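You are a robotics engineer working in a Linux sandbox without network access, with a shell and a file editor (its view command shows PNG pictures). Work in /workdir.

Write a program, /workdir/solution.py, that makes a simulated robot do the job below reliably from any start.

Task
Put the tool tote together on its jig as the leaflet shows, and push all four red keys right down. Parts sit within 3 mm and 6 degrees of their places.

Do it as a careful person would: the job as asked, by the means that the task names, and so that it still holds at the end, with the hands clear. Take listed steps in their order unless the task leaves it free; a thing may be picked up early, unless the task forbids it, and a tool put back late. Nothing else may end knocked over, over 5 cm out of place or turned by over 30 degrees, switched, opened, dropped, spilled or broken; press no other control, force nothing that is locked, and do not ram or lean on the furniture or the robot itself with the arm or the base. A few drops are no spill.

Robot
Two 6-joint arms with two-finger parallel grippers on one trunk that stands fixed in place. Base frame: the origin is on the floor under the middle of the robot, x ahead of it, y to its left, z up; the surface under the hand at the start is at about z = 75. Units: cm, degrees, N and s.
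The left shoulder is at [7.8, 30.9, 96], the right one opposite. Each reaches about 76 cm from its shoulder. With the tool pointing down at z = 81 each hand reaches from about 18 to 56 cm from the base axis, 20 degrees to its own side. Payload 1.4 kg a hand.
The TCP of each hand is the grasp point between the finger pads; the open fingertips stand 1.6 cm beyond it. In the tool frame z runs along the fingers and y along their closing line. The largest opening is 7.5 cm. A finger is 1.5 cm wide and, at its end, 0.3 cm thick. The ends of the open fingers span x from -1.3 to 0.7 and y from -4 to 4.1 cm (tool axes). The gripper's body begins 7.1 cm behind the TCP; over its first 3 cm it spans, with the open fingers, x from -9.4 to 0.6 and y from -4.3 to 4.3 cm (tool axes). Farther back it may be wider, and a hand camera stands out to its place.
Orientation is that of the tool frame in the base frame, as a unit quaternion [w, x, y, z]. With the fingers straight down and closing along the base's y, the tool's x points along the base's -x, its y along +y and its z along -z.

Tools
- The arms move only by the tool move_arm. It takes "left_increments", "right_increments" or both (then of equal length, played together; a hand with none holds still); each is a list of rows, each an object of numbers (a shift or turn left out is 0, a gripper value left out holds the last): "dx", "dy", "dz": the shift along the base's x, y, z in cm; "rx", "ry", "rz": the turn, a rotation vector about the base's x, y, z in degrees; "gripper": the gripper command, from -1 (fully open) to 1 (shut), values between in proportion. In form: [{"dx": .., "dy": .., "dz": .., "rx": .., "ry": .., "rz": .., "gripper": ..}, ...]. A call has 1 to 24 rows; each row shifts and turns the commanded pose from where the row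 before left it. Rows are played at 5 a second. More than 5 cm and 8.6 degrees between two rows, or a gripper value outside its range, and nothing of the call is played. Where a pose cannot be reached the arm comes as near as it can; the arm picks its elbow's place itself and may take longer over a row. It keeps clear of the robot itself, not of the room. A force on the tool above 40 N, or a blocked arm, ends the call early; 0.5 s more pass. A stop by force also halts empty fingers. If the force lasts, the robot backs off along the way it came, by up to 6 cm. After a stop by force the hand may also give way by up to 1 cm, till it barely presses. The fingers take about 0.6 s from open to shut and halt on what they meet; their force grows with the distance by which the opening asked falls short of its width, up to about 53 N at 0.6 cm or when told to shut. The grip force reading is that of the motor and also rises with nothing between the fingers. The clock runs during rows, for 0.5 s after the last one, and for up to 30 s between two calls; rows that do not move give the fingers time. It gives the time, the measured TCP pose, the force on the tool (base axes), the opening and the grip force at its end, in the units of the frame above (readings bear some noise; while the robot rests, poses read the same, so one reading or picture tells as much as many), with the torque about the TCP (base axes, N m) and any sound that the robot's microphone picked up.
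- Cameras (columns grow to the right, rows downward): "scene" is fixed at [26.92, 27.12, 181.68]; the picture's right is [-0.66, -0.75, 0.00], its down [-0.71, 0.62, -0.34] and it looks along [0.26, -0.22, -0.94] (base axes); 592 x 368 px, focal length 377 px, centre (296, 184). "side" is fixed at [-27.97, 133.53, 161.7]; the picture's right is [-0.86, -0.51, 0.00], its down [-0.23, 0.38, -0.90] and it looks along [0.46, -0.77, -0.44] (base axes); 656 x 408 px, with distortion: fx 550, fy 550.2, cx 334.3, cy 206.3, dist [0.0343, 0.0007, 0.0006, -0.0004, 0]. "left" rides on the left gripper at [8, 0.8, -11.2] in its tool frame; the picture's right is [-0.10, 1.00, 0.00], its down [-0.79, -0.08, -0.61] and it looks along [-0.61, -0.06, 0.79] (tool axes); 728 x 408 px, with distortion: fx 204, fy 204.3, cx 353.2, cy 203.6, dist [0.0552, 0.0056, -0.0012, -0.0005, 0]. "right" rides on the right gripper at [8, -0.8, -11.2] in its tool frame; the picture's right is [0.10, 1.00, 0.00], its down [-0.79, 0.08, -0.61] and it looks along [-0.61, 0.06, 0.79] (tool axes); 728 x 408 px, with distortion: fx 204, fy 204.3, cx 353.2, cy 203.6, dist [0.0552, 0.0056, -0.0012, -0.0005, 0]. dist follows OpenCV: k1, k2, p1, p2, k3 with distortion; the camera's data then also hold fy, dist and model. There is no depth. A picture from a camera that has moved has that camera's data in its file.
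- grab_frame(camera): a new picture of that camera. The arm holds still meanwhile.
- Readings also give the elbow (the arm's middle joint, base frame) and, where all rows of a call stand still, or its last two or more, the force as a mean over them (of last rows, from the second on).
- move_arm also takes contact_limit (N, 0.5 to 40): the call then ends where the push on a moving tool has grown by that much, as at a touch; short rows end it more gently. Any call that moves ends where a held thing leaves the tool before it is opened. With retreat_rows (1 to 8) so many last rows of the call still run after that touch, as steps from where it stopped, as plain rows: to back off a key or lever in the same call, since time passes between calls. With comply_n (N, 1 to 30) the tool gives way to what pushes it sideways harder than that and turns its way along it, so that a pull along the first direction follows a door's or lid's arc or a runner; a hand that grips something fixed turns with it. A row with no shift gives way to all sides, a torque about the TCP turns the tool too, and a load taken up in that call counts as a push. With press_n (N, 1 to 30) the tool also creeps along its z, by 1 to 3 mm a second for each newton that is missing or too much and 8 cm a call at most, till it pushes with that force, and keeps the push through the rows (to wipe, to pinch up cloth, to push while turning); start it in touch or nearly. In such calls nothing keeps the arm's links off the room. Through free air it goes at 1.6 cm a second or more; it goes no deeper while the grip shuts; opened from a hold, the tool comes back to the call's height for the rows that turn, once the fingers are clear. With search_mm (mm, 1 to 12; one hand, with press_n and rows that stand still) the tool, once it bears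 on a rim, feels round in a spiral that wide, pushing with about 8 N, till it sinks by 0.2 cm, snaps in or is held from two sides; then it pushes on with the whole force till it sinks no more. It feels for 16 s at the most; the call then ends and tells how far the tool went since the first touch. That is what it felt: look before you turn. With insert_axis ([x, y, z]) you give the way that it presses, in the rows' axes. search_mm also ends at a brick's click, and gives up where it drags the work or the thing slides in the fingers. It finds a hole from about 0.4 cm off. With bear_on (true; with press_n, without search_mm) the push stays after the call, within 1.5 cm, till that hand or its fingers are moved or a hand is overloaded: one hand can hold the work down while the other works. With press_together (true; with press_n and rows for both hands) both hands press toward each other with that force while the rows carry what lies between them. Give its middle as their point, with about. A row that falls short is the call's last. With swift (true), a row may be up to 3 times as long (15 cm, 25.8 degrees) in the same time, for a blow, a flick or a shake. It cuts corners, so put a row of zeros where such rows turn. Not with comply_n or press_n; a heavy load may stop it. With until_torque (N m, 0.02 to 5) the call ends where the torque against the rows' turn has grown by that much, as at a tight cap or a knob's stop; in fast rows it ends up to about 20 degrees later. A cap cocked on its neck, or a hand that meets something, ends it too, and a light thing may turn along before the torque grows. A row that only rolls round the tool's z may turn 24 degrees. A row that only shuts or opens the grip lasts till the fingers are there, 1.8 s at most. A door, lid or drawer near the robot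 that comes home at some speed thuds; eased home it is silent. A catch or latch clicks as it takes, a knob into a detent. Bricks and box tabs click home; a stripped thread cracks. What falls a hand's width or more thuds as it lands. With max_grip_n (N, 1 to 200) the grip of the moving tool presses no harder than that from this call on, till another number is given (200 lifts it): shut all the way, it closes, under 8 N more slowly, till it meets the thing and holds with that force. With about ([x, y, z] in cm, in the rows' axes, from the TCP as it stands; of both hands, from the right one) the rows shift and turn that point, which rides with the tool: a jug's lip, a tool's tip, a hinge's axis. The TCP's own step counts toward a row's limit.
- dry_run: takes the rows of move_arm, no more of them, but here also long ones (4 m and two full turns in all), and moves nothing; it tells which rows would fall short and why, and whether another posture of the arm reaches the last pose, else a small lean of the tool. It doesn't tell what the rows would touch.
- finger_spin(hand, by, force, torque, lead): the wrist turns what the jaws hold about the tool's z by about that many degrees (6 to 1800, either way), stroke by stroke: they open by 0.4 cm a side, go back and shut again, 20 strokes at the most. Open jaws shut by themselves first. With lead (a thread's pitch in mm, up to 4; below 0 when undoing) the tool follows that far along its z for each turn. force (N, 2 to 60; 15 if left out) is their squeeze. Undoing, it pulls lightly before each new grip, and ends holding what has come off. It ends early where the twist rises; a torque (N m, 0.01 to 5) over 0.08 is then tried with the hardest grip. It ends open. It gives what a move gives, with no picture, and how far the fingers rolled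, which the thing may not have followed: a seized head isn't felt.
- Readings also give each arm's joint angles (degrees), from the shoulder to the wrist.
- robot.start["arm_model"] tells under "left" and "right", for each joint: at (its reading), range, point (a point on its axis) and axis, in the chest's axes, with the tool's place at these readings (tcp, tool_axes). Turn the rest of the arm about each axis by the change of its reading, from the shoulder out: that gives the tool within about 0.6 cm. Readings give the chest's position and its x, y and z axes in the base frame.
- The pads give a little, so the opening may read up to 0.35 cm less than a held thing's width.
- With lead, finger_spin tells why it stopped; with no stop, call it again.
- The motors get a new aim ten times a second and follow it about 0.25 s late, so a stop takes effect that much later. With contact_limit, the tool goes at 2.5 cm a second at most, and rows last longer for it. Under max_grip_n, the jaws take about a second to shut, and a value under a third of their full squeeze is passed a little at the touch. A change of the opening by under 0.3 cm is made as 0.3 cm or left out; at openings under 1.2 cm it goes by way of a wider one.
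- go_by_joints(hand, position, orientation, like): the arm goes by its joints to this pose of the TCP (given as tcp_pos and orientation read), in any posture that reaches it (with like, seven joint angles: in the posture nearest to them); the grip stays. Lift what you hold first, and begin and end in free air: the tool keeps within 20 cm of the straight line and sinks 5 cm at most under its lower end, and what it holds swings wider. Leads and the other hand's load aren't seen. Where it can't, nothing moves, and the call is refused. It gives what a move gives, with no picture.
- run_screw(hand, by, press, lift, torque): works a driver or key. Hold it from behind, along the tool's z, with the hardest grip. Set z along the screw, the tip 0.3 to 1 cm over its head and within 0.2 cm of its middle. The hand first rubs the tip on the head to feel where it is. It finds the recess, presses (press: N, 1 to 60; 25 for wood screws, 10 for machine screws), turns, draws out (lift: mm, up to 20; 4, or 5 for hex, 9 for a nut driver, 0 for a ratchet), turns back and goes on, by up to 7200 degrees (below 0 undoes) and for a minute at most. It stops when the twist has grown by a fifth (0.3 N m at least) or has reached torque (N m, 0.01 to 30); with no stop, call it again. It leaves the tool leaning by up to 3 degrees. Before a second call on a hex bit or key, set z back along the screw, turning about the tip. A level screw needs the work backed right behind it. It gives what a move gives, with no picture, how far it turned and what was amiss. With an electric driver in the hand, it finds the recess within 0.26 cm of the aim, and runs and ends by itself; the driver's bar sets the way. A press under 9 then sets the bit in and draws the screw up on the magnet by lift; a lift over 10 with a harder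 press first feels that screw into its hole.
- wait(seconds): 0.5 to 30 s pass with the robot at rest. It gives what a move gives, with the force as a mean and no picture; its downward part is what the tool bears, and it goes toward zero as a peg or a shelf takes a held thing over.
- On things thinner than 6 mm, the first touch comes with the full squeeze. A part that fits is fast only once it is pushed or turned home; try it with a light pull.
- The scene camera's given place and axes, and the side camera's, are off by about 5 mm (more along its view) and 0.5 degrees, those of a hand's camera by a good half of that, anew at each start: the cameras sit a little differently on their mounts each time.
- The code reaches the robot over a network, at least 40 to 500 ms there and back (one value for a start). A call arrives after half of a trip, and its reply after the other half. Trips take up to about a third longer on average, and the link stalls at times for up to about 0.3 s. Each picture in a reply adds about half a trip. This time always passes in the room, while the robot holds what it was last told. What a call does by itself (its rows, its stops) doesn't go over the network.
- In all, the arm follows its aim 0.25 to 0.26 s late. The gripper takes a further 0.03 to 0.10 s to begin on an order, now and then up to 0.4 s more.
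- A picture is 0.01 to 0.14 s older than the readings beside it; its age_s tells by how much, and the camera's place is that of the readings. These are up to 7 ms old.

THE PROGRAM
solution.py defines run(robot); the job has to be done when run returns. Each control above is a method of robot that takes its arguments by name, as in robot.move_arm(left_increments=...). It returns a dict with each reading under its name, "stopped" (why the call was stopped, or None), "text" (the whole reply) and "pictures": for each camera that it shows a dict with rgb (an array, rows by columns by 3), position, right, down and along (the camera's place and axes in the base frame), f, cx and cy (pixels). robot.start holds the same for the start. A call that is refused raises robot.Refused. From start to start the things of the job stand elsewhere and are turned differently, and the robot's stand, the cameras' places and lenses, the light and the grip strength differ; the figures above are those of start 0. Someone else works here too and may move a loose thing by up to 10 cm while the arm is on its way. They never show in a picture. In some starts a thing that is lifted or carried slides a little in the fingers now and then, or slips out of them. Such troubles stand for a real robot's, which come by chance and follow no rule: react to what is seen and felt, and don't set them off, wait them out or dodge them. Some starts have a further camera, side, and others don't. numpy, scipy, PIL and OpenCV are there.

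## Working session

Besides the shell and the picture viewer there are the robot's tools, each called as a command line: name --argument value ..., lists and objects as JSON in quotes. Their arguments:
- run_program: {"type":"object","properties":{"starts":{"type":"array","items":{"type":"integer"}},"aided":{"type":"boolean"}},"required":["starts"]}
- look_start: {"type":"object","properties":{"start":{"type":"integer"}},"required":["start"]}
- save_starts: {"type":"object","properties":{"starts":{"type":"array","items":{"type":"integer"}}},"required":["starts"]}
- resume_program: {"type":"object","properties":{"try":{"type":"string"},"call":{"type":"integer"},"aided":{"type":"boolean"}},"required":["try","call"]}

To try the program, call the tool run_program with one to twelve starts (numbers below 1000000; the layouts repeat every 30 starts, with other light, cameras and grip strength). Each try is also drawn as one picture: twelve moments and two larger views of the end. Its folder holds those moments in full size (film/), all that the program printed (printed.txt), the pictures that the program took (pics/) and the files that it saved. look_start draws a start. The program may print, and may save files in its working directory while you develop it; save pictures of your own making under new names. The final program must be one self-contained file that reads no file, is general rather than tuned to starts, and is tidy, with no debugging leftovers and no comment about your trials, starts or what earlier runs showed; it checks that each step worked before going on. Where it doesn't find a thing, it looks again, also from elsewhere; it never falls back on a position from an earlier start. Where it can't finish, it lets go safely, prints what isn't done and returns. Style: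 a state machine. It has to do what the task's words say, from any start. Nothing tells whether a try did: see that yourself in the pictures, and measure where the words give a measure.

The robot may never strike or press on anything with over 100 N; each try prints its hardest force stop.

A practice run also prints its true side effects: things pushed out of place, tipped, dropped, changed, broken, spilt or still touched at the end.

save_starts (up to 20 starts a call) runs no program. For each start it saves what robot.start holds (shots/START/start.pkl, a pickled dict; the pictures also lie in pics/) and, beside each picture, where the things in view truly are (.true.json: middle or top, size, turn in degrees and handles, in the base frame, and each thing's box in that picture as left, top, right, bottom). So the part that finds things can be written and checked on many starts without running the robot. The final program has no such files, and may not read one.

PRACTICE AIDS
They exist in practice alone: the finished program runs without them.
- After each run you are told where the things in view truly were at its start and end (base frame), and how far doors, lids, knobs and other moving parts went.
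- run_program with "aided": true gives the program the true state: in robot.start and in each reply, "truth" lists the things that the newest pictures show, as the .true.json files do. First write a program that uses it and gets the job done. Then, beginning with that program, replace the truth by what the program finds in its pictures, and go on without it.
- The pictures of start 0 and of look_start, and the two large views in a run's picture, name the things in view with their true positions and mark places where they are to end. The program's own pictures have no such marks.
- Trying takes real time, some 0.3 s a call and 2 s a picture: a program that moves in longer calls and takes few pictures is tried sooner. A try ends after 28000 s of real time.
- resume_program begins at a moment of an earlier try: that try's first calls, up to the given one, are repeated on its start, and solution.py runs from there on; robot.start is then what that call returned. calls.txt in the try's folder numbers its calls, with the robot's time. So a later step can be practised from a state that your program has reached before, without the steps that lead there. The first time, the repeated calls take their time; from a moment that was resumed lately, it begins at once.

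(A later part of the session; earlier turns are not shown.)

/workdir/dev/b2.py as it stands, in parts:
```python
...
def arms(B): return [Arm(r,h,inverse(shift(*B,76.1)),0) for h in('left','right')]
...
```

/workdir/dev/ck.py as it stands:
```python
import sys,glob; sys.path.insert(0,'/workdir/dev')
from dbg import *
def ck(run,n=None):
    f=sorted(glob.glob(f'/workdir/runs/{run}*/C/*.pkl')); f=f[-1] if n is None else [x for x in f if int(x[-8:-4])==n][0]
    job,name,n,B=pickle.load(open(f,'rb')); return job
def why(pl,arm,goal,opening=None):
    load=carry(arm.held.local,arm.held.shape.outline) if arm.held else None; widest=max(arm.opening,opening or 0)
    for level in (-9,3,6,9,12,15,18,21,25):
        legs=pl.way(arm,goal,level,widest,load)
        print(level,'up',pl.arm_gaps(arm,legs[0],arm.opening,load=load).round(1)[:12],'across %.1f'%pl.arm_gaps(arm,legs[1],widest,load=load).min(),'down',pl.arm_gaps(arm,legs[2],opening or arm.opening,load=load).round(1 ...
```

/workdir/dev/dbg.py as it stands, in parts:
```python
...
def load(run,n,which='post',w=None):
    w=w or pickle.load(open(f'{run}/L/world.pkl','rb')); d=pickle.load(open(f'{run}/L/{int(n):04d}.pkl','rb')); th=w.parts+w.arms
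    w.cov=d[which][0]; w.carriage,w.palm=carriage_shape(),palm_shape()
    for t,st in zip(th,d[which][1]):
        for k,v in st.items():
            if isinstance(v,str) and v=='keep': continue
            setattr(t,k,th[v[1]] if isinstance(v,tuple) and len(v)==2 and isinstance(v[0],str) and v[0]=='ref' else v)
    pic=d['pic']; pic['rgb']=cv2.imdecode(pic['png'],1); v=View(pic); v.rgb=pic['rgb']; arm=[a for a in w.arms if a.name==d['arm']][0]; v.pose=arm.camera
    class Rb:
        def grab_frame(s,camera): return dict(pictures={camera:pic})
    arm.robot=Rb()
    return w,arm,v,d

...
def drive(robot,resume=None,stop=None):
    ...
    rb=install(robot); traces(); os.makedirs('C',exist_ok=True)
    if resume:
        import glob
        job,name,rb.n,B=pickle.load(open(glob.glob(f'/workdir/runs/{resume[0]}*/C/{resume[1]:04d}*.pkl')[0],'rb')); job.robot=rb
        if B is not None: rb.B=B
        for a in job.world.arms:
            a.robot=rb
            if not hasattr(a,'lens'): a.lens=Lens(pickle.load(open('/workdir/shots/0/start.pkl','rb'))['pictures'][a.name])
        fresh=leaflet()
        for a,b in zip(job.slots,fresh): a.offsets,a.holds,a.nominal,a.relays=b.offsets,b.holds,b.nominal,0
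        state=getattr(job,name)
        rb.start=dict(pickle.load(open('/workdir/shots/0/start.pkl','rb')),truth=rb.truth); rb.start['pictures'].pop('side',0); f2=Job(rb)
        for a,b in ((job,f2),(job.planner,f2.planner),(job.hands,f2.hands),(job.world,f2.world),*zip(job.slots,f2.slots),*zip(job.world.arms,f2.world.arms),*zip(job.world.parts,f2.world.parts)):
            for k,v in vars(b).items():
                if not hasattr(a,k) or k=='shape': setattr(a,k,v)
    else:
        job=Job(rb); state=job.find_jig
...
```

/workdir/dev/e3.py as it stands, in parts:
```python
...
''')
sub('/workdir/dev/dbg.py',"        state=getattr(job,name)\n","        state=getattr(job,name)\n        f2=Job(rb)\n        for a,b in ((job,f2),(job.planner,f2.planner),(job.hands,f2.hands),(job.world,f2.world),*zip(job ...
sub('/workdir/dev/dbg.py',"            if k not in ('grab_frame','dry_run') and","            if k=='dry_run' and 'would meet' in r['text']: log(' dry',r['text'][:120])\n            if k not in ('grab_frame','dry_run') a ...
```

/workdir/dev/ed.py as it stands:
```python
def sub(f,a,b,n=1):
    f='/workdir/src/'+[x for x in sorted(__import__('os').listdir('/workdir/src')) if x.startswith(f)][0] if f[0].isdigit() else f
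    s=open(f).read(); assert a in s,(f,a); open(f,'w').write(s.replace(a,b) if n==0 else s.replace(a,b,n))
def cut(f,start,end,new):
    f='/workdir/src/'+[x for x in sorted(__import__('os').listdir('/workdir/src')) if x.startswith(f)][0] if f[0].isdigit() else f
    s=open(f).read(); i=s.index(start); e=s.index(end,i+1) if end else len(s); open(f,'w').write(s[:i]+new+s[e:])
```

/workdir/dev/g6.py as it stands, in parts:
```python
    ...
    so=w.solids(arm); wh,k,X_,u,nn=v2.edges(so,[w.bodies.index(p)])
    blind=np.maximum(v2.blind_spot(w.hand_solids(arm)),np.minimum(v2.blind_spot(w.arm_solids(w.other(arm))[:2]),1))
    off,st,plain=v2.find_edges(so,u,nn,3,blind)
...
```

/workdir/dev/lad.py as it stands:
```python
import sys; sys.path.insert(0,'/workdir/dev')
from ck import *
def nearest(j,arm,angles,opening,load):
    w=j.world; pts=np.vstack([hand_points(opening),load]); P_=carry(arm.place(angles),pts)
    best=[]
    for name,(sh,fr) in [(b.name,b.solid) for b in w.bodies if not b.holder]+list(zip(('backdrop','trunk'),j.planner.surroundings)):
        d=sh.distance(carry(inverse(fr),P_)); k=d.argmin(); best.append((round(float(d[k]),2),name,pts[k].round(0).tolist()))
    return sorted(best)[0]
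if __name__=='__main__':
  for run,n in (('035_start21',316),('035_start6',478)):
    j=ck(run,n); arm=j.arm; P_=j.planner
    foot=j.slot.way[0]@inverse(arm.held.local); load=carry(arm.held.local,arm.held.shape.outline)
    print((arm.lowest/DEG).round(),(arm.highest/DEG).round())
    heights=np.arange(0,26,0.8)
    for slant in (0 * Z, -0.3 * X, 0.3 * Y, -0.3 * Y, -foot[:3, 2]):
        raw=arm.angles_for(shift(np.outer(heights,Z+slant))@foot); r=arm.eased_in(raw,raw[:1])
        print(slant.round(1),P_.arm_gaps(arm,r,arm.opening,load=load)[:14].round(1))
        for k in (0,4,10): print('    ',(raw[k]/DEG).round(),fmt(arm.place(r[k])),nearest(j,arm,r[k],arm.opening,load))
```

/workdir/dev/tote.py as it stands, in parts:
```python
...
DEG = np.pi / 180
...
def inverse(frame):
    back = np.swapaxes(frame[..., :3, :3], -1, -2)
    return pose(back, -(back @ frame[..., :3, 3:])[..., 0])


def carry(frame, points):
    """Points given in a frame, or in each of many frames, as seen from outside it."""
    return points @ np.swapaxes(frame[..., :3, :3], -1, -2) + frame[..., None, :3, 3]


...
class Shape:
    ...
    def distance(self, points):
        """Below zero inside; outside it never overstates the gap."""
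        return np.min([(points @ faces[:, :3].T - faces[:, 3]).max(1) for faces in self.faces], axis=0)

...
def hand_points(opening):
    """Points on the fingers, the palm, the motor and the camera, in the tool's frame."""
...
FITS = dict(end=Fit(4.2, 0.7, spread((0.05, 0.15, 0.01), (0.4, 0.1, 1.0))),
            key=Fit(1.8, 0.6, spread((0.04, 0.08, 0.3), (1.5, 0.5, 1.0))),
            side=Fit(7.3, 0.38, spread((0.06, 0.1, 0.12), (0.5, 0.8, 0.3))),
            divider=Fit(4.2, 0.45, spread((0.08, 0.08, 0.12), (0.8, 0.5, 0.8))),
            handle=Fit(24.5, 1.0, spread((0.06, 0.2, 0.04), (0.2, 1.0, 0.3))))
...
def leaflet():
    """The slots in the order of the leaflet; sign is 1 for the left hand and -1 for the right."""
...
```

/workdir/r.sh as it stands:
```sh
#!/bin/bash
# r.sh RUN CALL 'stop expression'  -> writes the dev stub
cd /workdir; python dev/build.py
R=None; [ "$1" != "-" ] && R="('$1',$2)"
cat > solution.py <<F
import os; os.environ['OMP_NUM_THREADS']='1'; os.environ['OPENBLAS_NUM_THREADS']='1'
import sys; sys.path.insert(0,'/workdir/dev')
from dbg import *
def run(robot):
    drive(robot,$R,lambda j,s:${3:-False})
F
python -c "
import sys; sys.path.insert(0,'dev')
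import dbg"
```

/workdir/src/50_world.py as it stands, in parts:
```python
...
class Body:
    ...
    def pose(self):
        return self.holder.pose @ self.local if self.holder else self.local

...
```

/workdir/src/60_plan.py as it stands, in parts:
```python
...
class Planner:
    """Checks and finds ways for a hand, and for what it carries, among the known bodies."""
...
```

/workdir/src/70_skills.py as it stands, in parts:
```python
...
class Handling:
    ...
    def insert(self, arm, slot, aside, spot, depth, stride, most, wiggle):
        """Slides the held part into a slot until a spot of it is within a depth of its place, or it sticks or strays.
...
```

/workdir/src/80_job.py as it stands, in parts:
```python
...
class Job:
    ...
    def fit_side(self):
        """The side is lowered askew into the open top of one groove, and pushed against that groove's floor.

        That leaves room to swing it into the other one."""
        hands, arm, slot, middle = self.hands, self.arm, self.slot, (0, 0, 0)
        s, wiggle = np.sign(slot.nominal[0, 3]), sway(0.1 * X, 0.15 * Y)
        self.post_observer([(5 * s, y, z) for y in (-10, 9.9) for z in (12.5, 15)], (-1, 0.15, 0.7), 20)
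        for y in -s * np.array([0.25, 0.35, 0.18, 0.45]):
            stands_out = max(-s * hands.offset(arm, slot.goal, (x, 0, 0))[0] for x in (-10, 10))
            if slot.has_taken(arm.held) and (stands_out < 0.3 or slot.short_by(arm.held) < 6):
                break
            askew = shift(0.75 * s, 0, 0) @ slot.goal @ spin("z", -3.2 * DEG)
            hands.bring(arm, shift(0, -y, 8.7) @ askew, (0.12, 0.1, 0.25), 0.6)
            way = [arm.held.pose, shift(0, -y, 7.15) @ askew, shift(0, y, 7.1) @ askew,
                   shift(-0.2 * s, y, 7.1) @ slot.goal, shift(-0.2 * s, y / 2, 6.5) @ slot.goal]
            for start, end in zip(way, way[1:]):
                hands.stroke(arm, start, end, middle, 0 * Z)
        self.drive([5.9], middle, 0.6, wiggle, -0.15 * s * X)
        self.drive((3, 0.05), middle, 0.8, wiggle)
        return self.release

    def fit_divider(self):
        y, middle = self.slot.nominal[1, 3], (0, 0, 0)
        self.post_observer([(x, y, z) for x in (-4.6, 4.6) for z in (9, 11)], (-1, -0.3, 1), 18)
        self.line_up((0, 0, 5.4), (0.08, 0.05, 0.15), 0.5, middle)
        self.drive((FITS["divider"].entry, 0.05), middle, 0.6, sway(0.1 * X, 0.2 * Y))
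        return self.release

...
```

```bash
cd /workdir && sed -i 's/w.other(arm)/arm.other/' dev/g6.py && python - <<'E'
import sys,re; sys.path.insert(0,'dev')
from ed import *
sub('80','self.drive((3, 0.05), middle','self.drive((3, 0.12), middle')
sub('80','self.drive((FITS["divider"].entry, 0.05), middle','self.drive((FITS["divider"].entry, 0.1), middle')
sub('dev/dbg.py',"    w.cov=d[which][0];","    w.arms[0].other,w.arms[1].other=w.arms[::-1]; w.cov=d[which][0];")
sub('dev/dbg.py',"        fresh=leaflet()","        job.world.arms[0].other,job.world.arms[1].other=job.world.arms[::-1]\n        fresh=leaflet()")
sub('dev/ck.py',"pickle.load(open(f,'rb')); return job","pickle.load(open(f,'rb')); job.world.arms[0].other,job.world.arms[1].other=job.world.arms[::-1]; return job")
E
./r.sh - -
```

```text
(no output)
```

run_program --starts '[19]' --aided true

```text
start 19: the program ran to its end; ended at 406 s after 201 calls; force stops 0; side effects: none; picture: runs/037_start19/film.png
truly, at the start (base frame, cm): tote end middle [56.5, -24.2, 83.4], turned -90.0 degrees; tote handle middle [49.5, 43.9, 76.9], turned 149.0 degrees; tote end middle [56.5, 20.2, 83.4], turned 90.0 degrees; tenon key middle [35.2, 31.6, 76.8], turned -62.0 degrees; tote side middle [51.5, -32.0, 78.6], turned 0.0 degrees; tenon key middle [48.1, 25.0, 76.8], turned -116.0 degrees; tote side middle [51.5, -38.0, 78.6], turned 180.0 degrees; tenon key middle [41.5, 22.1, 78.9], turned -90.0 degrees; tote divider middle [56.5, 27.0, 78.5], turned 0.0 degrees; tenon key middle [45.7, 17.1, 76.8], turned 96.0 degrees; tote divider middle [56.5, 32.5, 78.5], turned 0.0 degrees; tote bottom middle [51.5, -2.0, 78.7], turned -90.0 degrees; tool tote jig board middle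 [49.0, -2.0, 77.2], turned -90.0 degrees
truly, at the end (base frame, cm): tote end middle [56.5, -24.2, 83.4], turned -90.0 degrees; tote handle middle [49.6, 44.7, 76.8], turned 150.0 degrees; tote end middle [45.5, 47.3, 78.0], turned -90.0 degrees; tenon key middle [35.2, 31.6, 76.8], turned -62.0 degrees; tote side middle [51.5, -32.0, 78.6], turned 0.0 degrees; tenon key middle [48.1, 25.0, 76.8], turned -116.0 degrees; tote side middle [51.5, -38.0, 78.6], turned 180.0 degrees; tenon key middle [41.5, 22.1, 78.9], turned -90.0 degrees; tote divider middle [56.5, 27.0, 78.5], turned 0.0 degrees; tenon key middle [34.7, 10.8, 76.8], turned -139.0 degrees; tote divider middle [56.4, 32.8, 78.5], turned 0.0 degrees
left end, fetch: the fingers did not close on the key
left end, carry_over: something holds the left arm back
left end, carry_over: something holds the left arm back
left end, relay: something holds the left arm back
left end, recover: the end has slid in the fingers
left end, relay: a end is no longer where it was
left end, fetch: no way to take the end
left end, fetch: a end is no longer where it was
left end, fetch: no way to take the end
left end, fetch: a end is no longer where it was
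left end, search: something holds the right arm back
Not done: left end, right end, left key of the bottom, right key of the bottom, far side, near side, right divider, left divider,
```

```bash
cd /workdir && sed -n '/== fetch left end/,$p' runs/037_start19/log.txt | cut -c1-200 | sed -n 1,110p
```

```text
[24] == fetch left end t=44
[26]  travel l (-28.03 52.51 26.93) miss (-0.00 -0.05 -0.12 | -0.0 -0.2 0.1) room 5
[29]  travel r (-9.23 7.86 11.67) miss (-0.18 -0.03 -0.08 | -0.1 0.5 0.4) room 18
[30] look right fit 0.82 0.4s bottom:0.79 end:0.64 side:0.21 divider:0.13 key:0.98
[30]  find key (-5.77 19.09 0.69) [0.01 1.   0.  ] yaw 95 true(-5.8 19.1 0.7 y96 t90) est-true(0.03 -0.01 -0.01)
[30] == fetch left end t=60
[33]  travel r (-26.93 -46.51 27.07) miss (0.11 0.04 0.10 | -0.2 -0.4 -0.2) room 6
[36]  travel l (-6.66 19.34 4.39) miss (0.18 -0.07 0.12 | -0.2 -0.2 0.2) room 53
[37] look left fit 0.84 0.5s bottom:0.78 end:0.69 end:0.88 side:1.00 divider:0.55 divider:0.74 handle:0.89 key:0.97 key:0.94 key:0.67
[37]  confirm key (-5.77 19.08 0.69) true(-5.8 19.1 0.7 y96 t90) est-true(0.03 -0.02 -0.01)
[38]  slide l  to (-6.66 19.32 4.39) miss (-0.07 -0.03 -0.04 | 0.2 -0.1 -0.3) F [-5.  2.  2.]
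[39]  slide l  to (-6.14 19.18 1.95) miss (-0.46 0.12 -0.68 | 0.3 1.5 0.0) F [-2.  0.  2.]
[40] look left fit 0.84 0.4s bottom:0.76 end:0.67 end:0.89 side:1.00 divider:0.62 divider:0.76 handle:0.94 key:1.00 key:0.92 key:0.77
[40]  confirm key (-5.77 19.08 0.70) true(-5.8 19.1 0.7 y97 t90) est-true(0.03 -0.02 -0.00)
[41]  slide l  to (-6.14 19.17 1.96) miss (-0.55 0.07 -0.54 | -0.1 1.5 0.1) F [-2.  1.  3.]
[42]  slide l  to (-6.14 19.17 1.96) miss (-0.43 0.04 -0.43 | -0.1 0.9 -0.1) F [-3.  1.  3.]
[43]  slide l  to (-6.14 19.17 1.96) miss (-0.44 0.06 -0.33 | 0.1 1.3 -0.3) F [-2.  1.  5.]
[44]  grip l 0 -> 2.9
[45]  grip l 7.4 -> 7.45
[45] ## left end, fetch: the fingers did not close on the key
[45] == recover left end t=88
[47] look left fit 0.81 0.4s bottom:0.87 end:0.45 end:0.87 side:1.00 side:0.68 divider:0.61 divider:0.74 handle:0.92 key:0.20 key:0.92 key:0.67
[47] == next_slot left end t=90
[47] == fetch left end t=90
[50]  travel l (-27.93 52.57 27.22) miss (-0.04 0.13 -0.10 | 0.4 0.1 0.1) room 5
[53]  travel r (-9.36 7.86 11.68) miss (-0.07 -0.17 -0.26 | -0.3 0.4 0.0) room 18
[54] look right fit 0.65 0.4s bottom:0.74 end:0.09 side:0.08 side:0.02 divider:0.48 divider:0.45 key:0.95
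[54]  find key (-6.53 20.30 0.68) [0.02 1.   0.  ] yaw 114 true(-6.6 20.3 0.7 y168 t90) est-true(0.07 -0.00 -0.02)
[54] == fetch left end t=108
[57]  travel r (-26.90 -46.53 27.02) miss (0.12 -0.15 0.01 | -0.6 -0.5 0.1) room 5
[60]  travel l (-5.61 18.25 4.29) miss (0.14 -0.10 -0.01 | -0.0 -0.3 -0.2) room 25
[61] look left fit 0.72 0.3s bottom:0.71 end:0.24 side:0.74 side:0.62 divider:0.71 divider:0.53 key:0.80 key:0.95 key:0.82
[61]  confirm key (-6.53 20.28 0.69) true(-6.6 20.3 0.7 y168 t90) est-true(0.07 -0.02 -0.01)
[62]  slide l  to (-5.61 18.24 4.29) miss (0.03 -0.13 0.08 | 0.0 -0.1 -0.2) F [-8.  3. -1.]
[63]  slide l  to (-5.59 18.25 1.79) miss (0.06 -0.12 0.04 | -0.3 -0.2 -0.2) F [-4.  1.  0.]
[64] look left fit 0.70 0.3s bottom:0.38 end:0.25 side:0.95 side:1.00 divider:0.55 key:0.79 key:0.91 key:0.88
[64]  confirm key (-6.52 20.28 0.69) true(-6.6 20.3 0.7 y168 t90) est-true(0.08 -0.02 -0.01)
[65]  grip l 0 -> 2.15
[65]  took left key merit 0.32 open 4.4 [81]
[66]  slide l  to (-5.75 18.12 3.86) miss (0.06 0.01 0.22 | -0.1 -0.2 0.2) F [-1. -0. -2.]
[67] look left fit 0.64 0.4s bottom:0.47 end:0.26 side:0.72 side:0.61 divider:0.69 key:0.10 key:0.88 key:0.96
[67]  recapture left key False 0.11 10
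[67]  watch key at (-7.35 9.16 2.60 | 85.5 33.7 34.6) inhand (0.05 0.01 -0.11 | 0.0 -0.2 0.1) true(-7.2 20.2 2.7 y67 t90) est-true(-0.15 -0.35 -0.10)
[67] == relay left end t=134
[72]  travel l (-16.49 15.30 3.19) miss (0.10 0.13 -0.01 | -0.1 0.4 0.0) room 2
[73] look left fit 0.52 0.3s bottom:0.88 end:0.13 divider:0.50 handle:0.02 key:0.09 key:0.74
[73]  recapture left key False 0.09 10
[73]  watch key at (-16.63 2.22 2.30 | -0.6 127.1 127.1) inhand (0.05 0.00 -0.11 | -0.0 -0.2 0.1) true(-17.0 12.7 2.4 y-51 t90) est-true(0.38 0.21 -0.10)
[74]  slide l  to (-16.50 15.30 2.29) miss (0.21 -0.08 0.12 | -0.4 -0.4 -0.1) F [-1.  1.  0.]
[75] look left fit 0.52 0.3s bottom:0.83 end:0.16 divider:0.47 handle:0.00 key:0.09 key:0.61
[75]  recapture left key False 0.09 10
[75]  watch key at (-16.83 2.30 1.14 | -0.8 -126.8 -127.4) inhand (0.04 0.00 -0.10 | -0.0 -0.1 0.1) true(-17.2 12.8 1.3 y174 t90) est-true(0.39 0.19 -0.16)
[76]  slide l T to (-16.50 15.30 1.64) miss (0.02 0.06 -0.01 | 0.1 0.2 0.2) F [-4.  1.  2.]
[77]  grip l 2.95 -> 2.93
[81]  travel l (-15.63 19.51 8.94) miss (-0.09 -0.01 0.05 | -0.0 0.1 -0.1) room 16
[82] look left fit 0.67 0.3s bottom:0.90 end:0.13 divider:0.64 handle:0.33 key:0.87 key:0.00 key:0.62
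[82]  find key (-16.79 12.80 0.66) [0. 1. 0.] yaw -101 true(-16.8 12.8 0.7 y-148 t90) est-true(0.01 0.00 -0.04)
[82] == fetch left end t=164
[84]  travel l (-6.65 24.82 14.66) miss (0.18 -0.11 -0.08 | -0.1 -0.2 -0.2) room 18
[85] look left fit 0.77 0.2s bottom:0.77 divider:0.85 handle:0.57 key:0.82 key:0.96 key:0.88
[85]  find end (5.77 22.20 0.00) [0. 0. 1.] yaw 0 true(5.7 22.2 7.3 y90 t0) est-true(0.07 -0.01 0.00)
[87]  travel l (-5.91 24.77 14.66) miss (-0.09 0.05 -0.01 | 0.1 0.0 0.1) room 17
[88] look left fit 0.78 0.2s bottom:0.79 divider:0.86 handle:0.53 key:0.00 key:0.88 key:0.95 key:0.79
[88]  find end (5.77 22.20 -0.00) [0. 0. 1.] yaw 0 true(5.7 22.2 7.3 y90 t0) est-true(0.06 -0.01 -0.00)
[91]  travel l (-0.99 18.26 21.46) miss (0.03 0.09 -0.07 | 0.3 -0.2 0.4) room 4
[92] look left fit 0.83 0.2s bottom:0.85 end:0.84 side:0.70 side:0.48 key:0.91
[92]  find end (5.79 22.13 0.01) [ 0. -0.  1.] yaw -0 true(5.7 22.2 7.3 y90 t0) est-true(0.06 -0.04 0.01)
[92] == fetch left end t=184
[94]  travel l (2.51 22.19 17.66) miss (-0.03 0.04 0.13 | 0.1 0.1 -0.2) room 48
[95] look left fit 0.87 0.2s bottom:0.87 end:0.81 divider:0.99 handle:0.82
[95]  find divider (5.03 34.72 -0.02) [-0.    0.05  1.  ] yaw -0 true(5.0 34.5 2.4 y0 t0) est-true(0.03 0.10 -0.02)
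[95]  confirm end (5.74 22.14 -0.00) true(5.7 22.2 7.3 y90 t0) est-true(0.04 -0.05 -0.00)
[96]  slide l  to (4.50 22.16 9.90) miss (-0.00 0.06 -0.13 | 0.0 0.0 0.0) F [-2. -0.  1.]
[97] look left fit 0.85 0.2s bottom:0.92 end:0.67 divider:0.84 divider:0.93 handle:0.85
[97]  confirm end (5.72 22.16 -0.00) true(5.7 22.2 7.3 y90 t0) est-true(0.04 -0.03 -0.00)
[98]  slide l  to (4.49 22.18 9.91) miss (0.03 0.05 -0.02 | -0.0 0.0 -0.0) F [0. 0. 1.]
[99]  grip l 0 -> 1.36
[99]  took left end merit 1.00 open 3.6 []
[100]  slide l  to (4.52 22.13 12.05) miss (0.03 0.02 0.12 | 0.2 -0.1 -0.2) F [-1. -0. -3.]
[101] look left fit 0.86 0.2s bottom:0.86 end:0.64 divider:0.90 divider:0.93 handle:0.90
[101]  watch end at (5.57 11.49 2.00 | 0.3 0.4 0.1) inhand (-0.02 -0.01 -0.08 | -0.4 0.1 0.3) true(5.7 22.2 9.3 y90 t0) est-true(-0.08 -0.07 0.00)
[101] == carry_over left end t=199
[106] ## left end, carry_over: something holds the left arm back
[106] == recover left end t=205
[111]  travel r (-5.10 1.17 27.82) miss (-0.04 -0.22 -0.14 | -0.4 0.2 0.1) room 33
[111]  observer (-11.06 -10.89 32.32)
[112] look right fit 0.77 0.2s bottom:0.59 end:0.10 handle:0.76 key:0.96 key:0.95 key:0.91 key:0.91
[112]  recapture right end False 0.10 25
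[113] look left fit 0.83 0.3s bottom:0.89 end:0.44 end:0.84 divider:0.80 divider:0.96 handle:0.85
[113]  watch end at (2.43 5.45 5.14 | -1.0 -4.4 0.7) inhand (-0.05 -0.01 -0.10 | -0.5 -0.1 0.6) true(2.2 16.1 7.7 y91 t4) est-true(-0.31 0.15 4.71)
[113] == carry_over left end t=214
[116]  travel r (-26.89 -46.60 26.84) miss (0.22 -0.11 0.13 | -0.0 -0.3 -0.4) room 6
[121] ## left end, carry_over: something holds the left arm back
[121] == recover left end t=233
[126]  travel r (-5.20 0.80 27.73) miss (-0.12 0.00 -0.27 | -0.3 0.1 0.3) room 33
[126]  observer (-11.13 -11.45 32.39)
[127] look right fit 0.75 0.2s bottom:0.55 end:0.12 handle:0.76 key:0.96 key:0.94 key:0.86 key:0.89
[127]  recapture right end False 0.12 25
[128] look left fit 0.82 0.3s bottom:0.85 end:0.44 end:0.88 divider:0.74 divider:0.92 handle:0.76
[128]  watch end at (2.53 5.23 5.04 | -0.6 -5.5 0.4) inhand (-0.10 -0.00 -0.11 | -0.4 -0.1 0.7) true(2.3 15.9 7.6 y91 t3) est-true(-0.44 0.08 4.70)
[128] == relay left end t=242
[131]  travel r (-26.87 -46.64 26.82) miss (-0.03 -0.06 0.11 | -0.1 -0.1 -0.4) room 6
[135] ## left end, relay: something holds the left arm back
[135] == recover left end t=261
[140]  travel r (-14.74 19.86 29.90) miss (-0.30 -0.02 -0.20 | -0.3 0.1 0.5) room 20
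[140]  observer (-20.84 7.12 31.57)
[141] look right fit 0.59 0.1s end:0.09 divider:0.79 divider:0.49 handle:0.70
[141]  recapture right end True 0.68 25
[142] look left fit 0.82 0.3s bottom:0.90 end:0.59 end:0.82 divider:0.96 divider:0.17 handle:0.97 key:0.99 key:0.74
[142] ## left end, recover: the end has slid in the fingers
```

View /workdir/runs/037_start19/film.png

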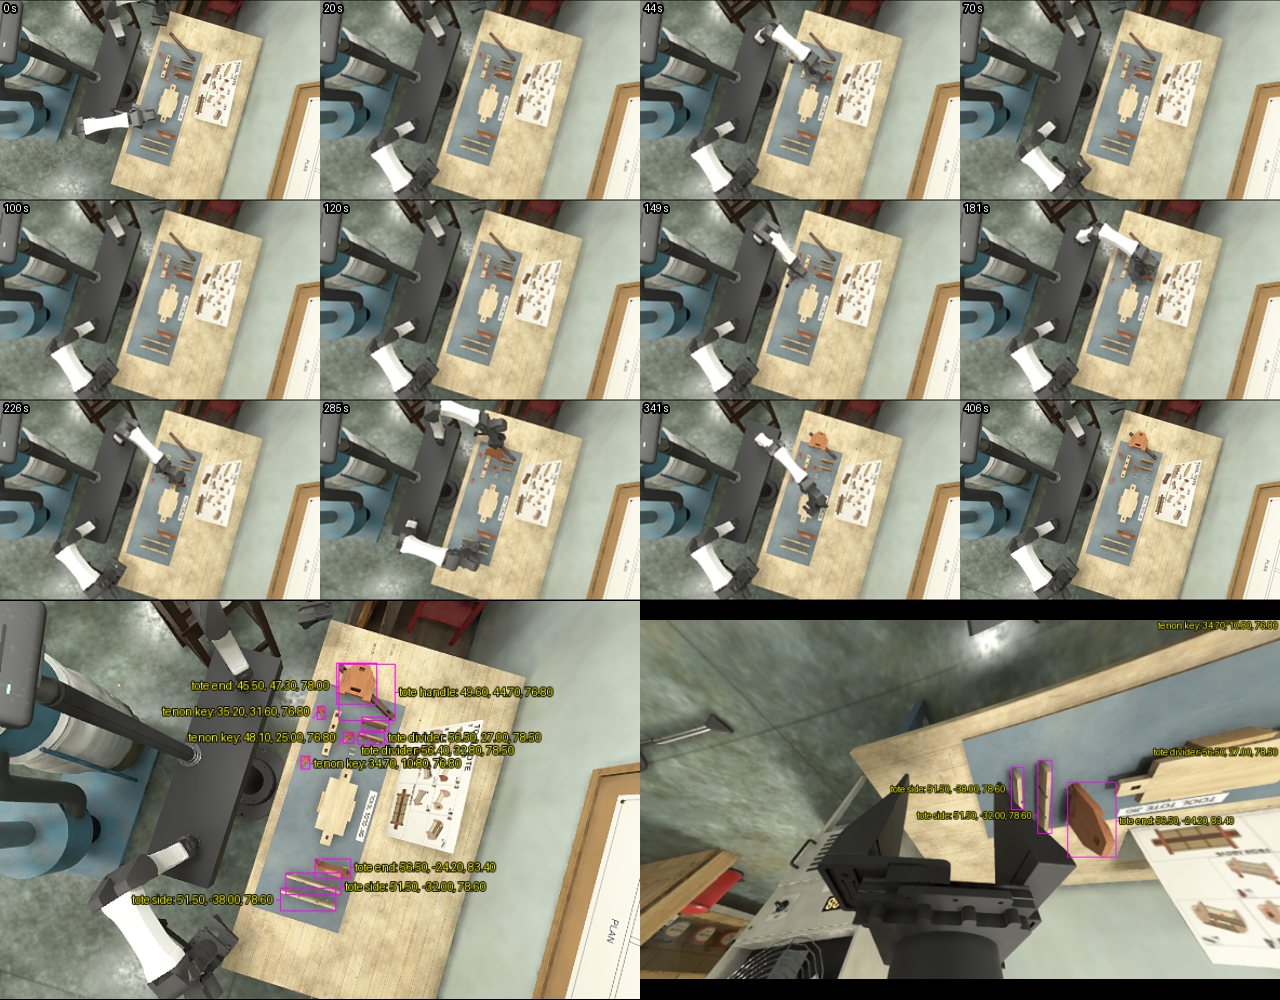

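```bash
cd /workdir && cat dev/sl.py; for r in 024 030 035 037; do python dev/sl.py $r; done 2>&1 | cut -c1-170 | head -70; sed -n '/^\[142\] ## left end/,$p' runs/037_start19/log.txt | grep -v "slide . *to" | cut -c1-200 | sed -n 1,24p
```

```text
"""sl.py runprefix...: slides seen in the logs (in-hand change or est-true jumps)"""
import sys,glob,re,numpy as np
for pre in sys.argv[1:]:
  for f in sorted(glob.glob(f'/workdir/runs/{pre}*/log.txt')):
    last=None; out=[]
    for l in open(f):
        if ' took ' in l: last=np.zeros(6); le=0
        if ' watch ' in l and last is not None:
            h=np.array([float(x) for x in re.search(r'inhand \((.*?)\)',l)[1].replace('|','').split()])
            m=re.search(r'est-true\((.*?)\)',l); e=np.linalg.norm([float(x) for x in m[1].split()]) if m else 0
            if np.abs(h-last)[:3].max()>.35 or np.abs(h-last)[3:].max()>3 or (e>.4 and le<=.4): out.append('%s %s d%s e%.1f'%(l.split()[0],l.split()[2],(h-last).round(1).tolist(),e))
            last=h; le=e
        if 'slipped' in l or 'left the tool' in l or 'hud' in l: out.append(l.strip()[:150])
    print(f.split('/')[-2],*out[:12],sep='\n   ')
024_start1
   [568] side d[-0.2, -0.0, -0.4, -0.2, -0.6, -0.4] e0.3
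024_start2
   [713] key d[-0.8, -0.0, 0.0, 0.2, -2.0, -0.5] e0.1
024_start25
   [38] key d[-0.1, 0.0, 0.0, -0.0, -0.4, 0.0] e0.6
024_start3
   [221] key d[-0.4, 0.0, -0.2, 0.0, 6.7, -0.2] e0.3
   [688] handle d[0.4, -0.0, 0.0, -0.6, 0.5, -0.0] e0.2
   [809] key d[1.0, -0.0, -0.2, -0.0, 2.1, -0.1] e0.2
030_start10
   [386] side d[-0.2, -0.0, -0.2, 0.5, 3.9, 0.2] e0.3
   [819] handle d[0.5, -0.0, 0.1, -0.1, -0.3, -0.3] e0.1
   [1080] key d[0.0, 0.0, 0.0, 0.1, 0.0, 0.0] e0.4
030_start13
030_start21
030_start28
030_start5
   [101] end d[0.0, 0.0, 0.0, 0.0, 1.0, -0.3] e5.0
030_start7
   [843] handle d[0.4, -0.0, -0.2, -0.6, -0.4, -0.3] e0.2
035_start10
   [190] key d[0.1, -0.0, -0.0, 0.0, 5.0, 0.1] e0.2
   [207] key d[0.1, -0.0, -0.5, 0.2, -1.3, 0.2] e0.3
   [292] key d[0.1, 0.0, -0.0, -0.0, 3.3, -0.1] e0.1
   [821] key d[-0.0, -0.0, 0.1, 0.1, 5.7, 0.0] e0.1
035_start19
   [377] side d[0.6, -0.0, 0.3, 0.2, 1.1, 0.0] e0.2
   [400] side d[-0.3, -0.0, -0.2, 0.1, 0.2, -0.1] e0.5
   [412] side d[0.4, 0.0, 0.2, 0.2, 0.3, 0.1] e3.2
035_start21
035_start28
035_start5
   [149] key d[0.3, 0.0, -0.2, -0.1, 11.3, 0.1] e0.5
   [160] key d[-0.2, -0.0, 0.2, 0.1, -11.0, 0.1] e0.1
   [265] key d[-0.8, 0.0, 0.8, 0.0, -0.6, 0.0] e1.0
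   [268] key d[0.4, 0.0, -0.3, -0.1, -4.6, 0.1] e0.5
   [378] side d[0.0, -0.0, 0.0, -0.2, -0.3, -0.4] e0.7
   [382] side d[0.3, -0.0, 0.6, -0.1, 2.0, 0.2] e0.1
035_start6
   [303] side d[-0.1, -0.0, -0.2, -0.1, 3.1, -0.6] e0.4
   [638] handle d[0.9, -0.0, 0.5, -0.2, -2.4, -0.4] e0.1
037_start19
   [73] key d[0.0, -0.0, 0.0, -0.0, 0.0, 0.0] e0.4
   [113] end d[-0.0, 0.0, -0.0, -0.1, -0.2, 0.3] e4.7
   [145] end d[2.4, -0.1, 3.9, 0.7, 7.2, -0.6] e0.0
   [153] end d[0.6, 0.0, -0.0, -0.4, 4.6, 0.3] e0.3
[142] ## left end, recover: the end has slid in the fingers
[142] == recover left end t=273
[144] look right fit 0.84 0.1s end:0.67 divider:1.00 divider:0.63 handle:0.85 key:0.94 key:1.00
[145] look left fit 0.82 0.2s bottom:0.91 end:0.69 end:0.82 divider:0.93 divider:0.24 handle:0.95 key:0.94 key:0.83
[145]  watch end at (-7.29 23.78 4.45 | -6.8 8.4 -3.6) inhand (2.31 -0.06 3.81 | 0.3 7.1 0.1) true(-6.2 35.3 11.6 y87 t11) est-true(0.01 -0.01 0.02)
[145] == relay left end t=278
[148]  travel r (-26.84 -46.58 26.75) miss (-0.03 -0.22 0.25 | -0.6 -0.2 -0.5) room 6
[152]  travel l (-8.19 39.04 15.72) miss (0.05 -0.04 -0.01 | -0.1 0.1 0.1) room 46
[153] look left fit 0.78 0.3s bottom:0.93 end:0.29 divider:0.94 divider:0.24 handle:0.92 key:0.99 key:0.72
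[153]  recapture left end True 0.69 10
[153]  watch end at (-7.24 28.36 1.09 | 0.5 4.6 -0.3) inhand (2.90 -0.01 3.77 | -0.1 11.7 0.4) true(-6.4 38.9 8.3 y90 t4) est-true(-0.25 0.06 0.07)
[155] look left fit 0.83 0.3s bottom:0.93 end:0.70 divider:0.95 divider:0.33 handle:0.91 key:0.97 key:0.65
[155]  watch end at (-6.08 28.30 0.54 | -0.0 0.2 -0.2) inhand (2.91 -0.00 3.75 | -0.1 11.8 0.4) true(-5.8 38.9 7.8 y90 t1) est-true(-0.23 0.07 0.04)
[156]  slide l T to (-8.17 39.03 14.43) miss (-0.02 0.05 -0.20 | 0.2 0.2 -0.2) F [1. 1. 0.]
[157]  grip l 2.16 -> 2.17
[160]  travel l (-6.80 32.54 20.29) miss (0.08 -0.06 -0.09 | -0.0 -0.2 -0.2) room 3
[161] look left fit 0.83 0.2s bottom:0.79 divider:0.84 divider:0.50 handle:0.98 key:0.96 key:0.84 key:0.78 key:0.82
[161] ## left end, relay: a end is no longer where it was
[161] == recover left end t=309
[161] == next_slot left end t=309
[161] == search left end t=309
[163]  travel l (-3.30 41.99 9.25) miss (-0.01 -0.09 -0.19 | -0.3 0.5 -0.2) room 19
[164] look left fit 0.42 0.2s divider:0.90 divider:0.24 handle:0.12 key:0.80 key:0.75
[164]  find end (-6.07 42.06 2.51) [ 0.   -1.   -0.07] yaw -1 true(-6.0 49.3 1.9 y-90 t97) est-true(0.05 0.04 0.09)
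```

```bash
cd /workdir && python dev/ov.py 037_start19 40 112 113 141; grep -n "" runs/037_start19/calls.txt | sed -n '100,108p' | cut -c1-260
```

```text
100:100 199.2 s move_arm
101:101 199.4 s grab_frame
102:102 200.0 s dry_run
103:103 201.5 s move_arm
104:104 202.9 s move_arm
105:105 204.4 s move_arm
106:106 205.3 s move_arm
107:107 206.2 s move_arm
108:108 206.4 s dry_run
```

View /workdir/v/a.png

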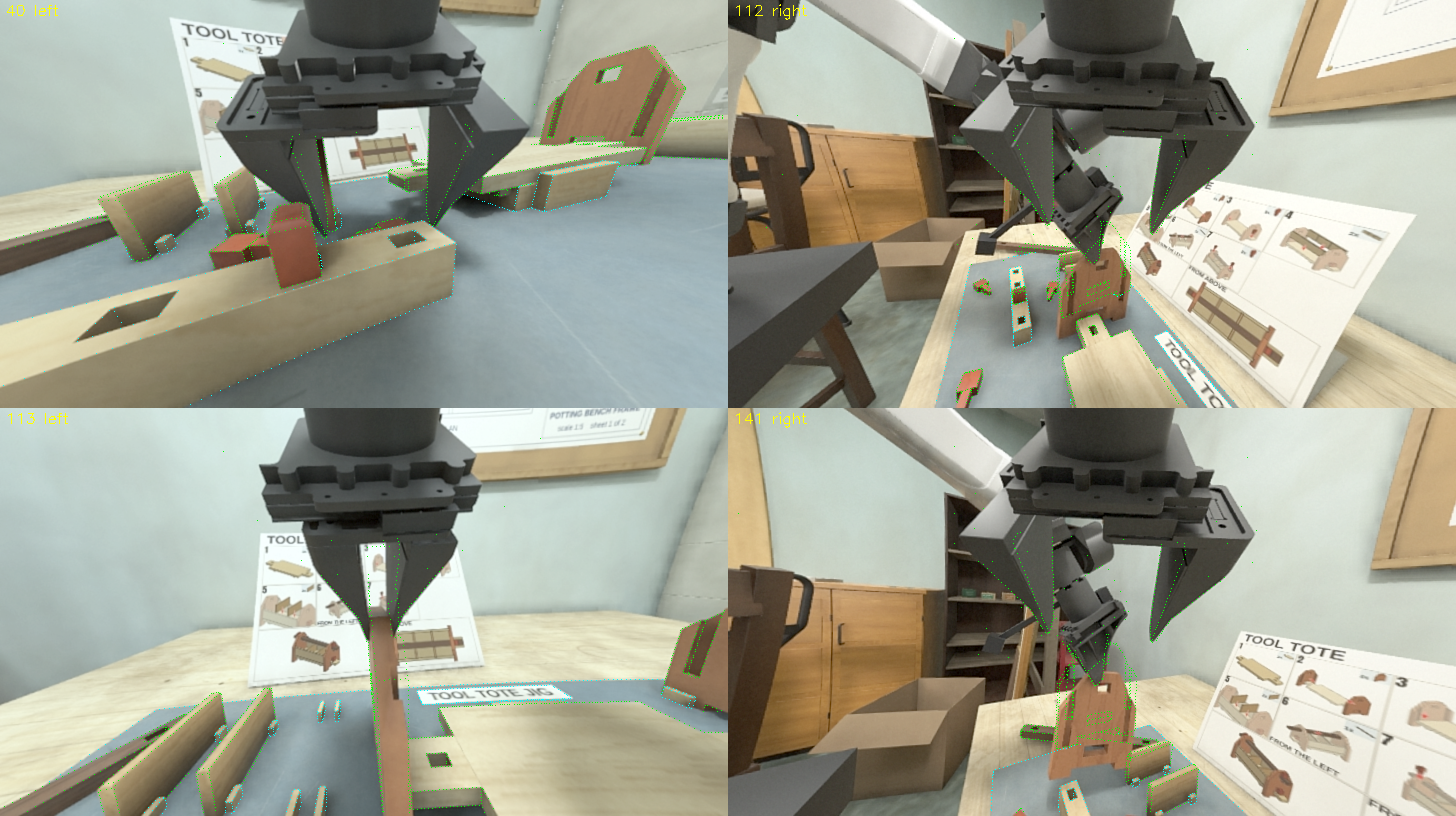

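```bash
cd /workdir && python - <<'E'
import sys; sys.path.insert(0,'dev')
from lad import *
w,arm,v,d=load('runs/037_start19',40)
class J: pass
j=J(); j.world=w; j.planner=Planner(w)
print(arm.pose.round(2),arm.opening)
pts=hand_points(arm.opening); P_=carry(arm.pose,pts)
for b in w.bodies:
    g=b.shape.distance(carry(inverse(b.pose),P_)); k=g.argmin()
    if g[k]<1.5: print(b.name,fmt(b.pose),g[k].round(2),pts[k].round(1),P_[k].round(1))
for n in (37,40,47,54):
    w,arm,v,d=load('runs/037_start19',n)
    print(n,[(t['name'][5:],np.round(np.array(t['centre'])-[51.5,-2,76.1],2).tolist(),t['yaw'],t['tilt']) for t in d['truth'] if t['name'] in('tote end',) and t['centre'][1]>0])
E
ls runs/037_start19/film | head -20
```

```text
[[-0.82  0.27  0.51 -5.69]
 [ 0.23  0.96 -0.13 19.01]
 [-0.53  0.01 -0.85  2.61]
 [ 0.    0.    0.    1.  ]] 7.51
board (0.00 0.00 0.00) 0.79 [ 0.8 -4.1  1.6] [-6.6 15.1  0.8]
end (5.02 22.21 0.00) 0.47 [-9.4  3.8 -5.5] [ 0.2 21.2 12.3]
key (-5.77 19.08 0.70) 0.99 [ 0.8 -3.8  1.1] [-6.8 15.4  1.2]
key (-3.37 27.00 0.70) 1.41 [-0.2  4.3  0.6] [-4.1 23.   2.2]
37 [('end', [5.0, 22.2, 7.3], 90.0, 0)]
40 [('end', [5.2, 22.2, 7.3], 90.0, 0)]
47 [('end', [5.7, 22.1, 7.3], 90.0, 1)]
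54 [('end', [5.7, 22.2, 7.3], 90.0, 0)]
00_0s.png
01_20s.png
02_44s.png
03_70s.png
04_100s.png
05_120s.png
06_149s.png
07_181s.png
08_226s.png
09_285s.png
10_341s.png
11_406s.png
```

```bash
cd /workdir && tail -32 runs/037_start19/log.txt | cut -c1-180; python - <<'E'
import sys; sys.path.insert(0,'dev')
from dbg import *
f=open('runs/037_start19/K.pkl','rb'); K=[]
while True:
    try: K.append(pickle.load(f))
    except EOFError: break
for k in K[-8:]: print(k[0],(k[1]/DEG).round(0),((k[2]-k[1])/DEG).round(1),k[3],(k[6]/DEG).round(1))
E
```

```text
[175]  travel l (-5.52 -18.38 22.72) miss (-0.14 -0.07 -0.15 | 0.2 0.2 -0.1) room 17
[176] look left fit 0.58 0.1s side:0.55 side:0.59
[176] ## left end, fetch: a end is no longer where it was
[176] == recover left end t=344
[176] == next_slot left end t=344
[176] == search left end t=344
[179]  travel l (-27.95 52.73 27.28) miss (0.12 0.17 0.03 | 0.1 -0.3 0.5) room 6
[181]  travel r (2.71 -26.99 9.86) miss (-0.14 0.11 -0.23 | 0.2 0.3 0.1) room 23
[182] look right fit 0.71 0.1s bottom:1.00 side:0.71 side:0.71
[182]  find end (5.06 -22.18 -0.11) [ 0.   -0.01  1.  ] yaw 180 true(5.0 -22.2 7.3 y-90 t0) est-true(0.07 -0.03 -0.11)
[182] == fetch left end t=359
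[184]  travel r (-26.70 -46.42 26.52) miss (0.11 -0.06 0.15 | -0.2 -0.2 0.3) room 6
[186]  travel l (-5.85 49.42 9.65) miss (-0.16 -0.27 -0.02 | -0.5 0.3 -0.3) room 17
[187] look left fit 0.58 0.1s handle:0.25
[187]  find end (-6.04 42.06 2.76) [ 0.01  0.99 -0.11] yaw 179 true(-6.0 49.3 1.9 y-90 t97) est-true(0.04 0.02 0.02)
[187] ## left end, fetch: no way to take the end
[187] == recover left end t=370
[189] look left fit 0.91 0.1s end:0.90 handle:0.90
[189] == next_slot left end t=376
[189] == fetch left end t=376
[192]  travel l (-6.21 -16.54 25.93) miss (-0.09 0.13 -0.72 | 0.5 0.6 0.1) room 21
[193] look left fit 0.72 0.1s side:0.65 side:0.77
[193] ## left end, fetch: a end is no longer where it was
[193] == recover left end t=385
[193] == next_slot left end t=385
[193] == search left end t=385
[196]  travel l (-27.95 52.71 27.25) miss (0.04 0.16 0.24 | 0.5 0.2 -0.1) room 6
[199] ## left end, search: something holds the right arm back
[199] == give_up left end t=401
[199] == finish left end t=401
[199] ## Not done: left end, right end, left key of the bottom, right key of the bottom, far side, near side, right divider, left divider, handle, left key of the handle, right key
[201]  travel r (-26.77 -46.43 26.53) miss (0.06 -0.06 0.03 | -0.0 -0.1 -0.1) room 6
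left [45. -0. 78. 92. -0. 25.] [ 0.2 -0.   0.2 -0.1 -0.3 -0.1] [-1.  -0.1  0.2] [ 0.1  0.1  0.  -0.2 -0.1 -0.1]
right [ -8.  48.  52.  75. -12.  80.] [ 0.1 -0.   0.7 -0.7 -0.3  0.3] [-6.9  0.  -0.3] [-0.  -0.3  0.8 -0.4 -0.   0.1]
right [-45.  -0.  79.  92.   0. -25.] [-0.1 -0.5  0.6 -0.1  0.1 -0.3] [ 3.4 -2.   1.9] [ 0.  -0.3  0.5 -0.3 -0.  -0. ]
left [ 28.  46.  54.  81.  -2. -61.] [-0.2  0.3  0.1 -0.1 -0.  -0.1] [-5.9 -2.5  0.7] [-0.   0.1  0.2 -0.   0.  -0. ]
left [ 28.  46.  46.  90.  -1. -61.] [-0.2 -0.6  0.1 -0.1 -0.2 -0.3] [-0.4 -0.6 -1.8] [-0.  -0.2  0.3 -0.2  0.  -0. ]
left [-56.  45.  36.  43. -23. -12.] [-0.2 -0.4  1.1 -0.7 -0.2 -0.1] [ 7.  -9.9  3.1] [-0.  -0.2  0.9 -0.4  0.  -0.2]
left [45. -0. 79. 92.  0. 25.] [-0.  -0.2  0.4  0.1 -0.2  0.1] [ 0.5 -0.4  0.6] [-0.1 -0.1  0.4 -0.2 -0.2 -0.1]
right [-45.  -0.  78.  92.   0. -25.] [-0.2 -0.4  0.5 -0.2  0.1 -0.2] [ 0.3  0.1 -0.5] [-0.  -0.2  0.4 -0.4 -0.1  0. ]
```

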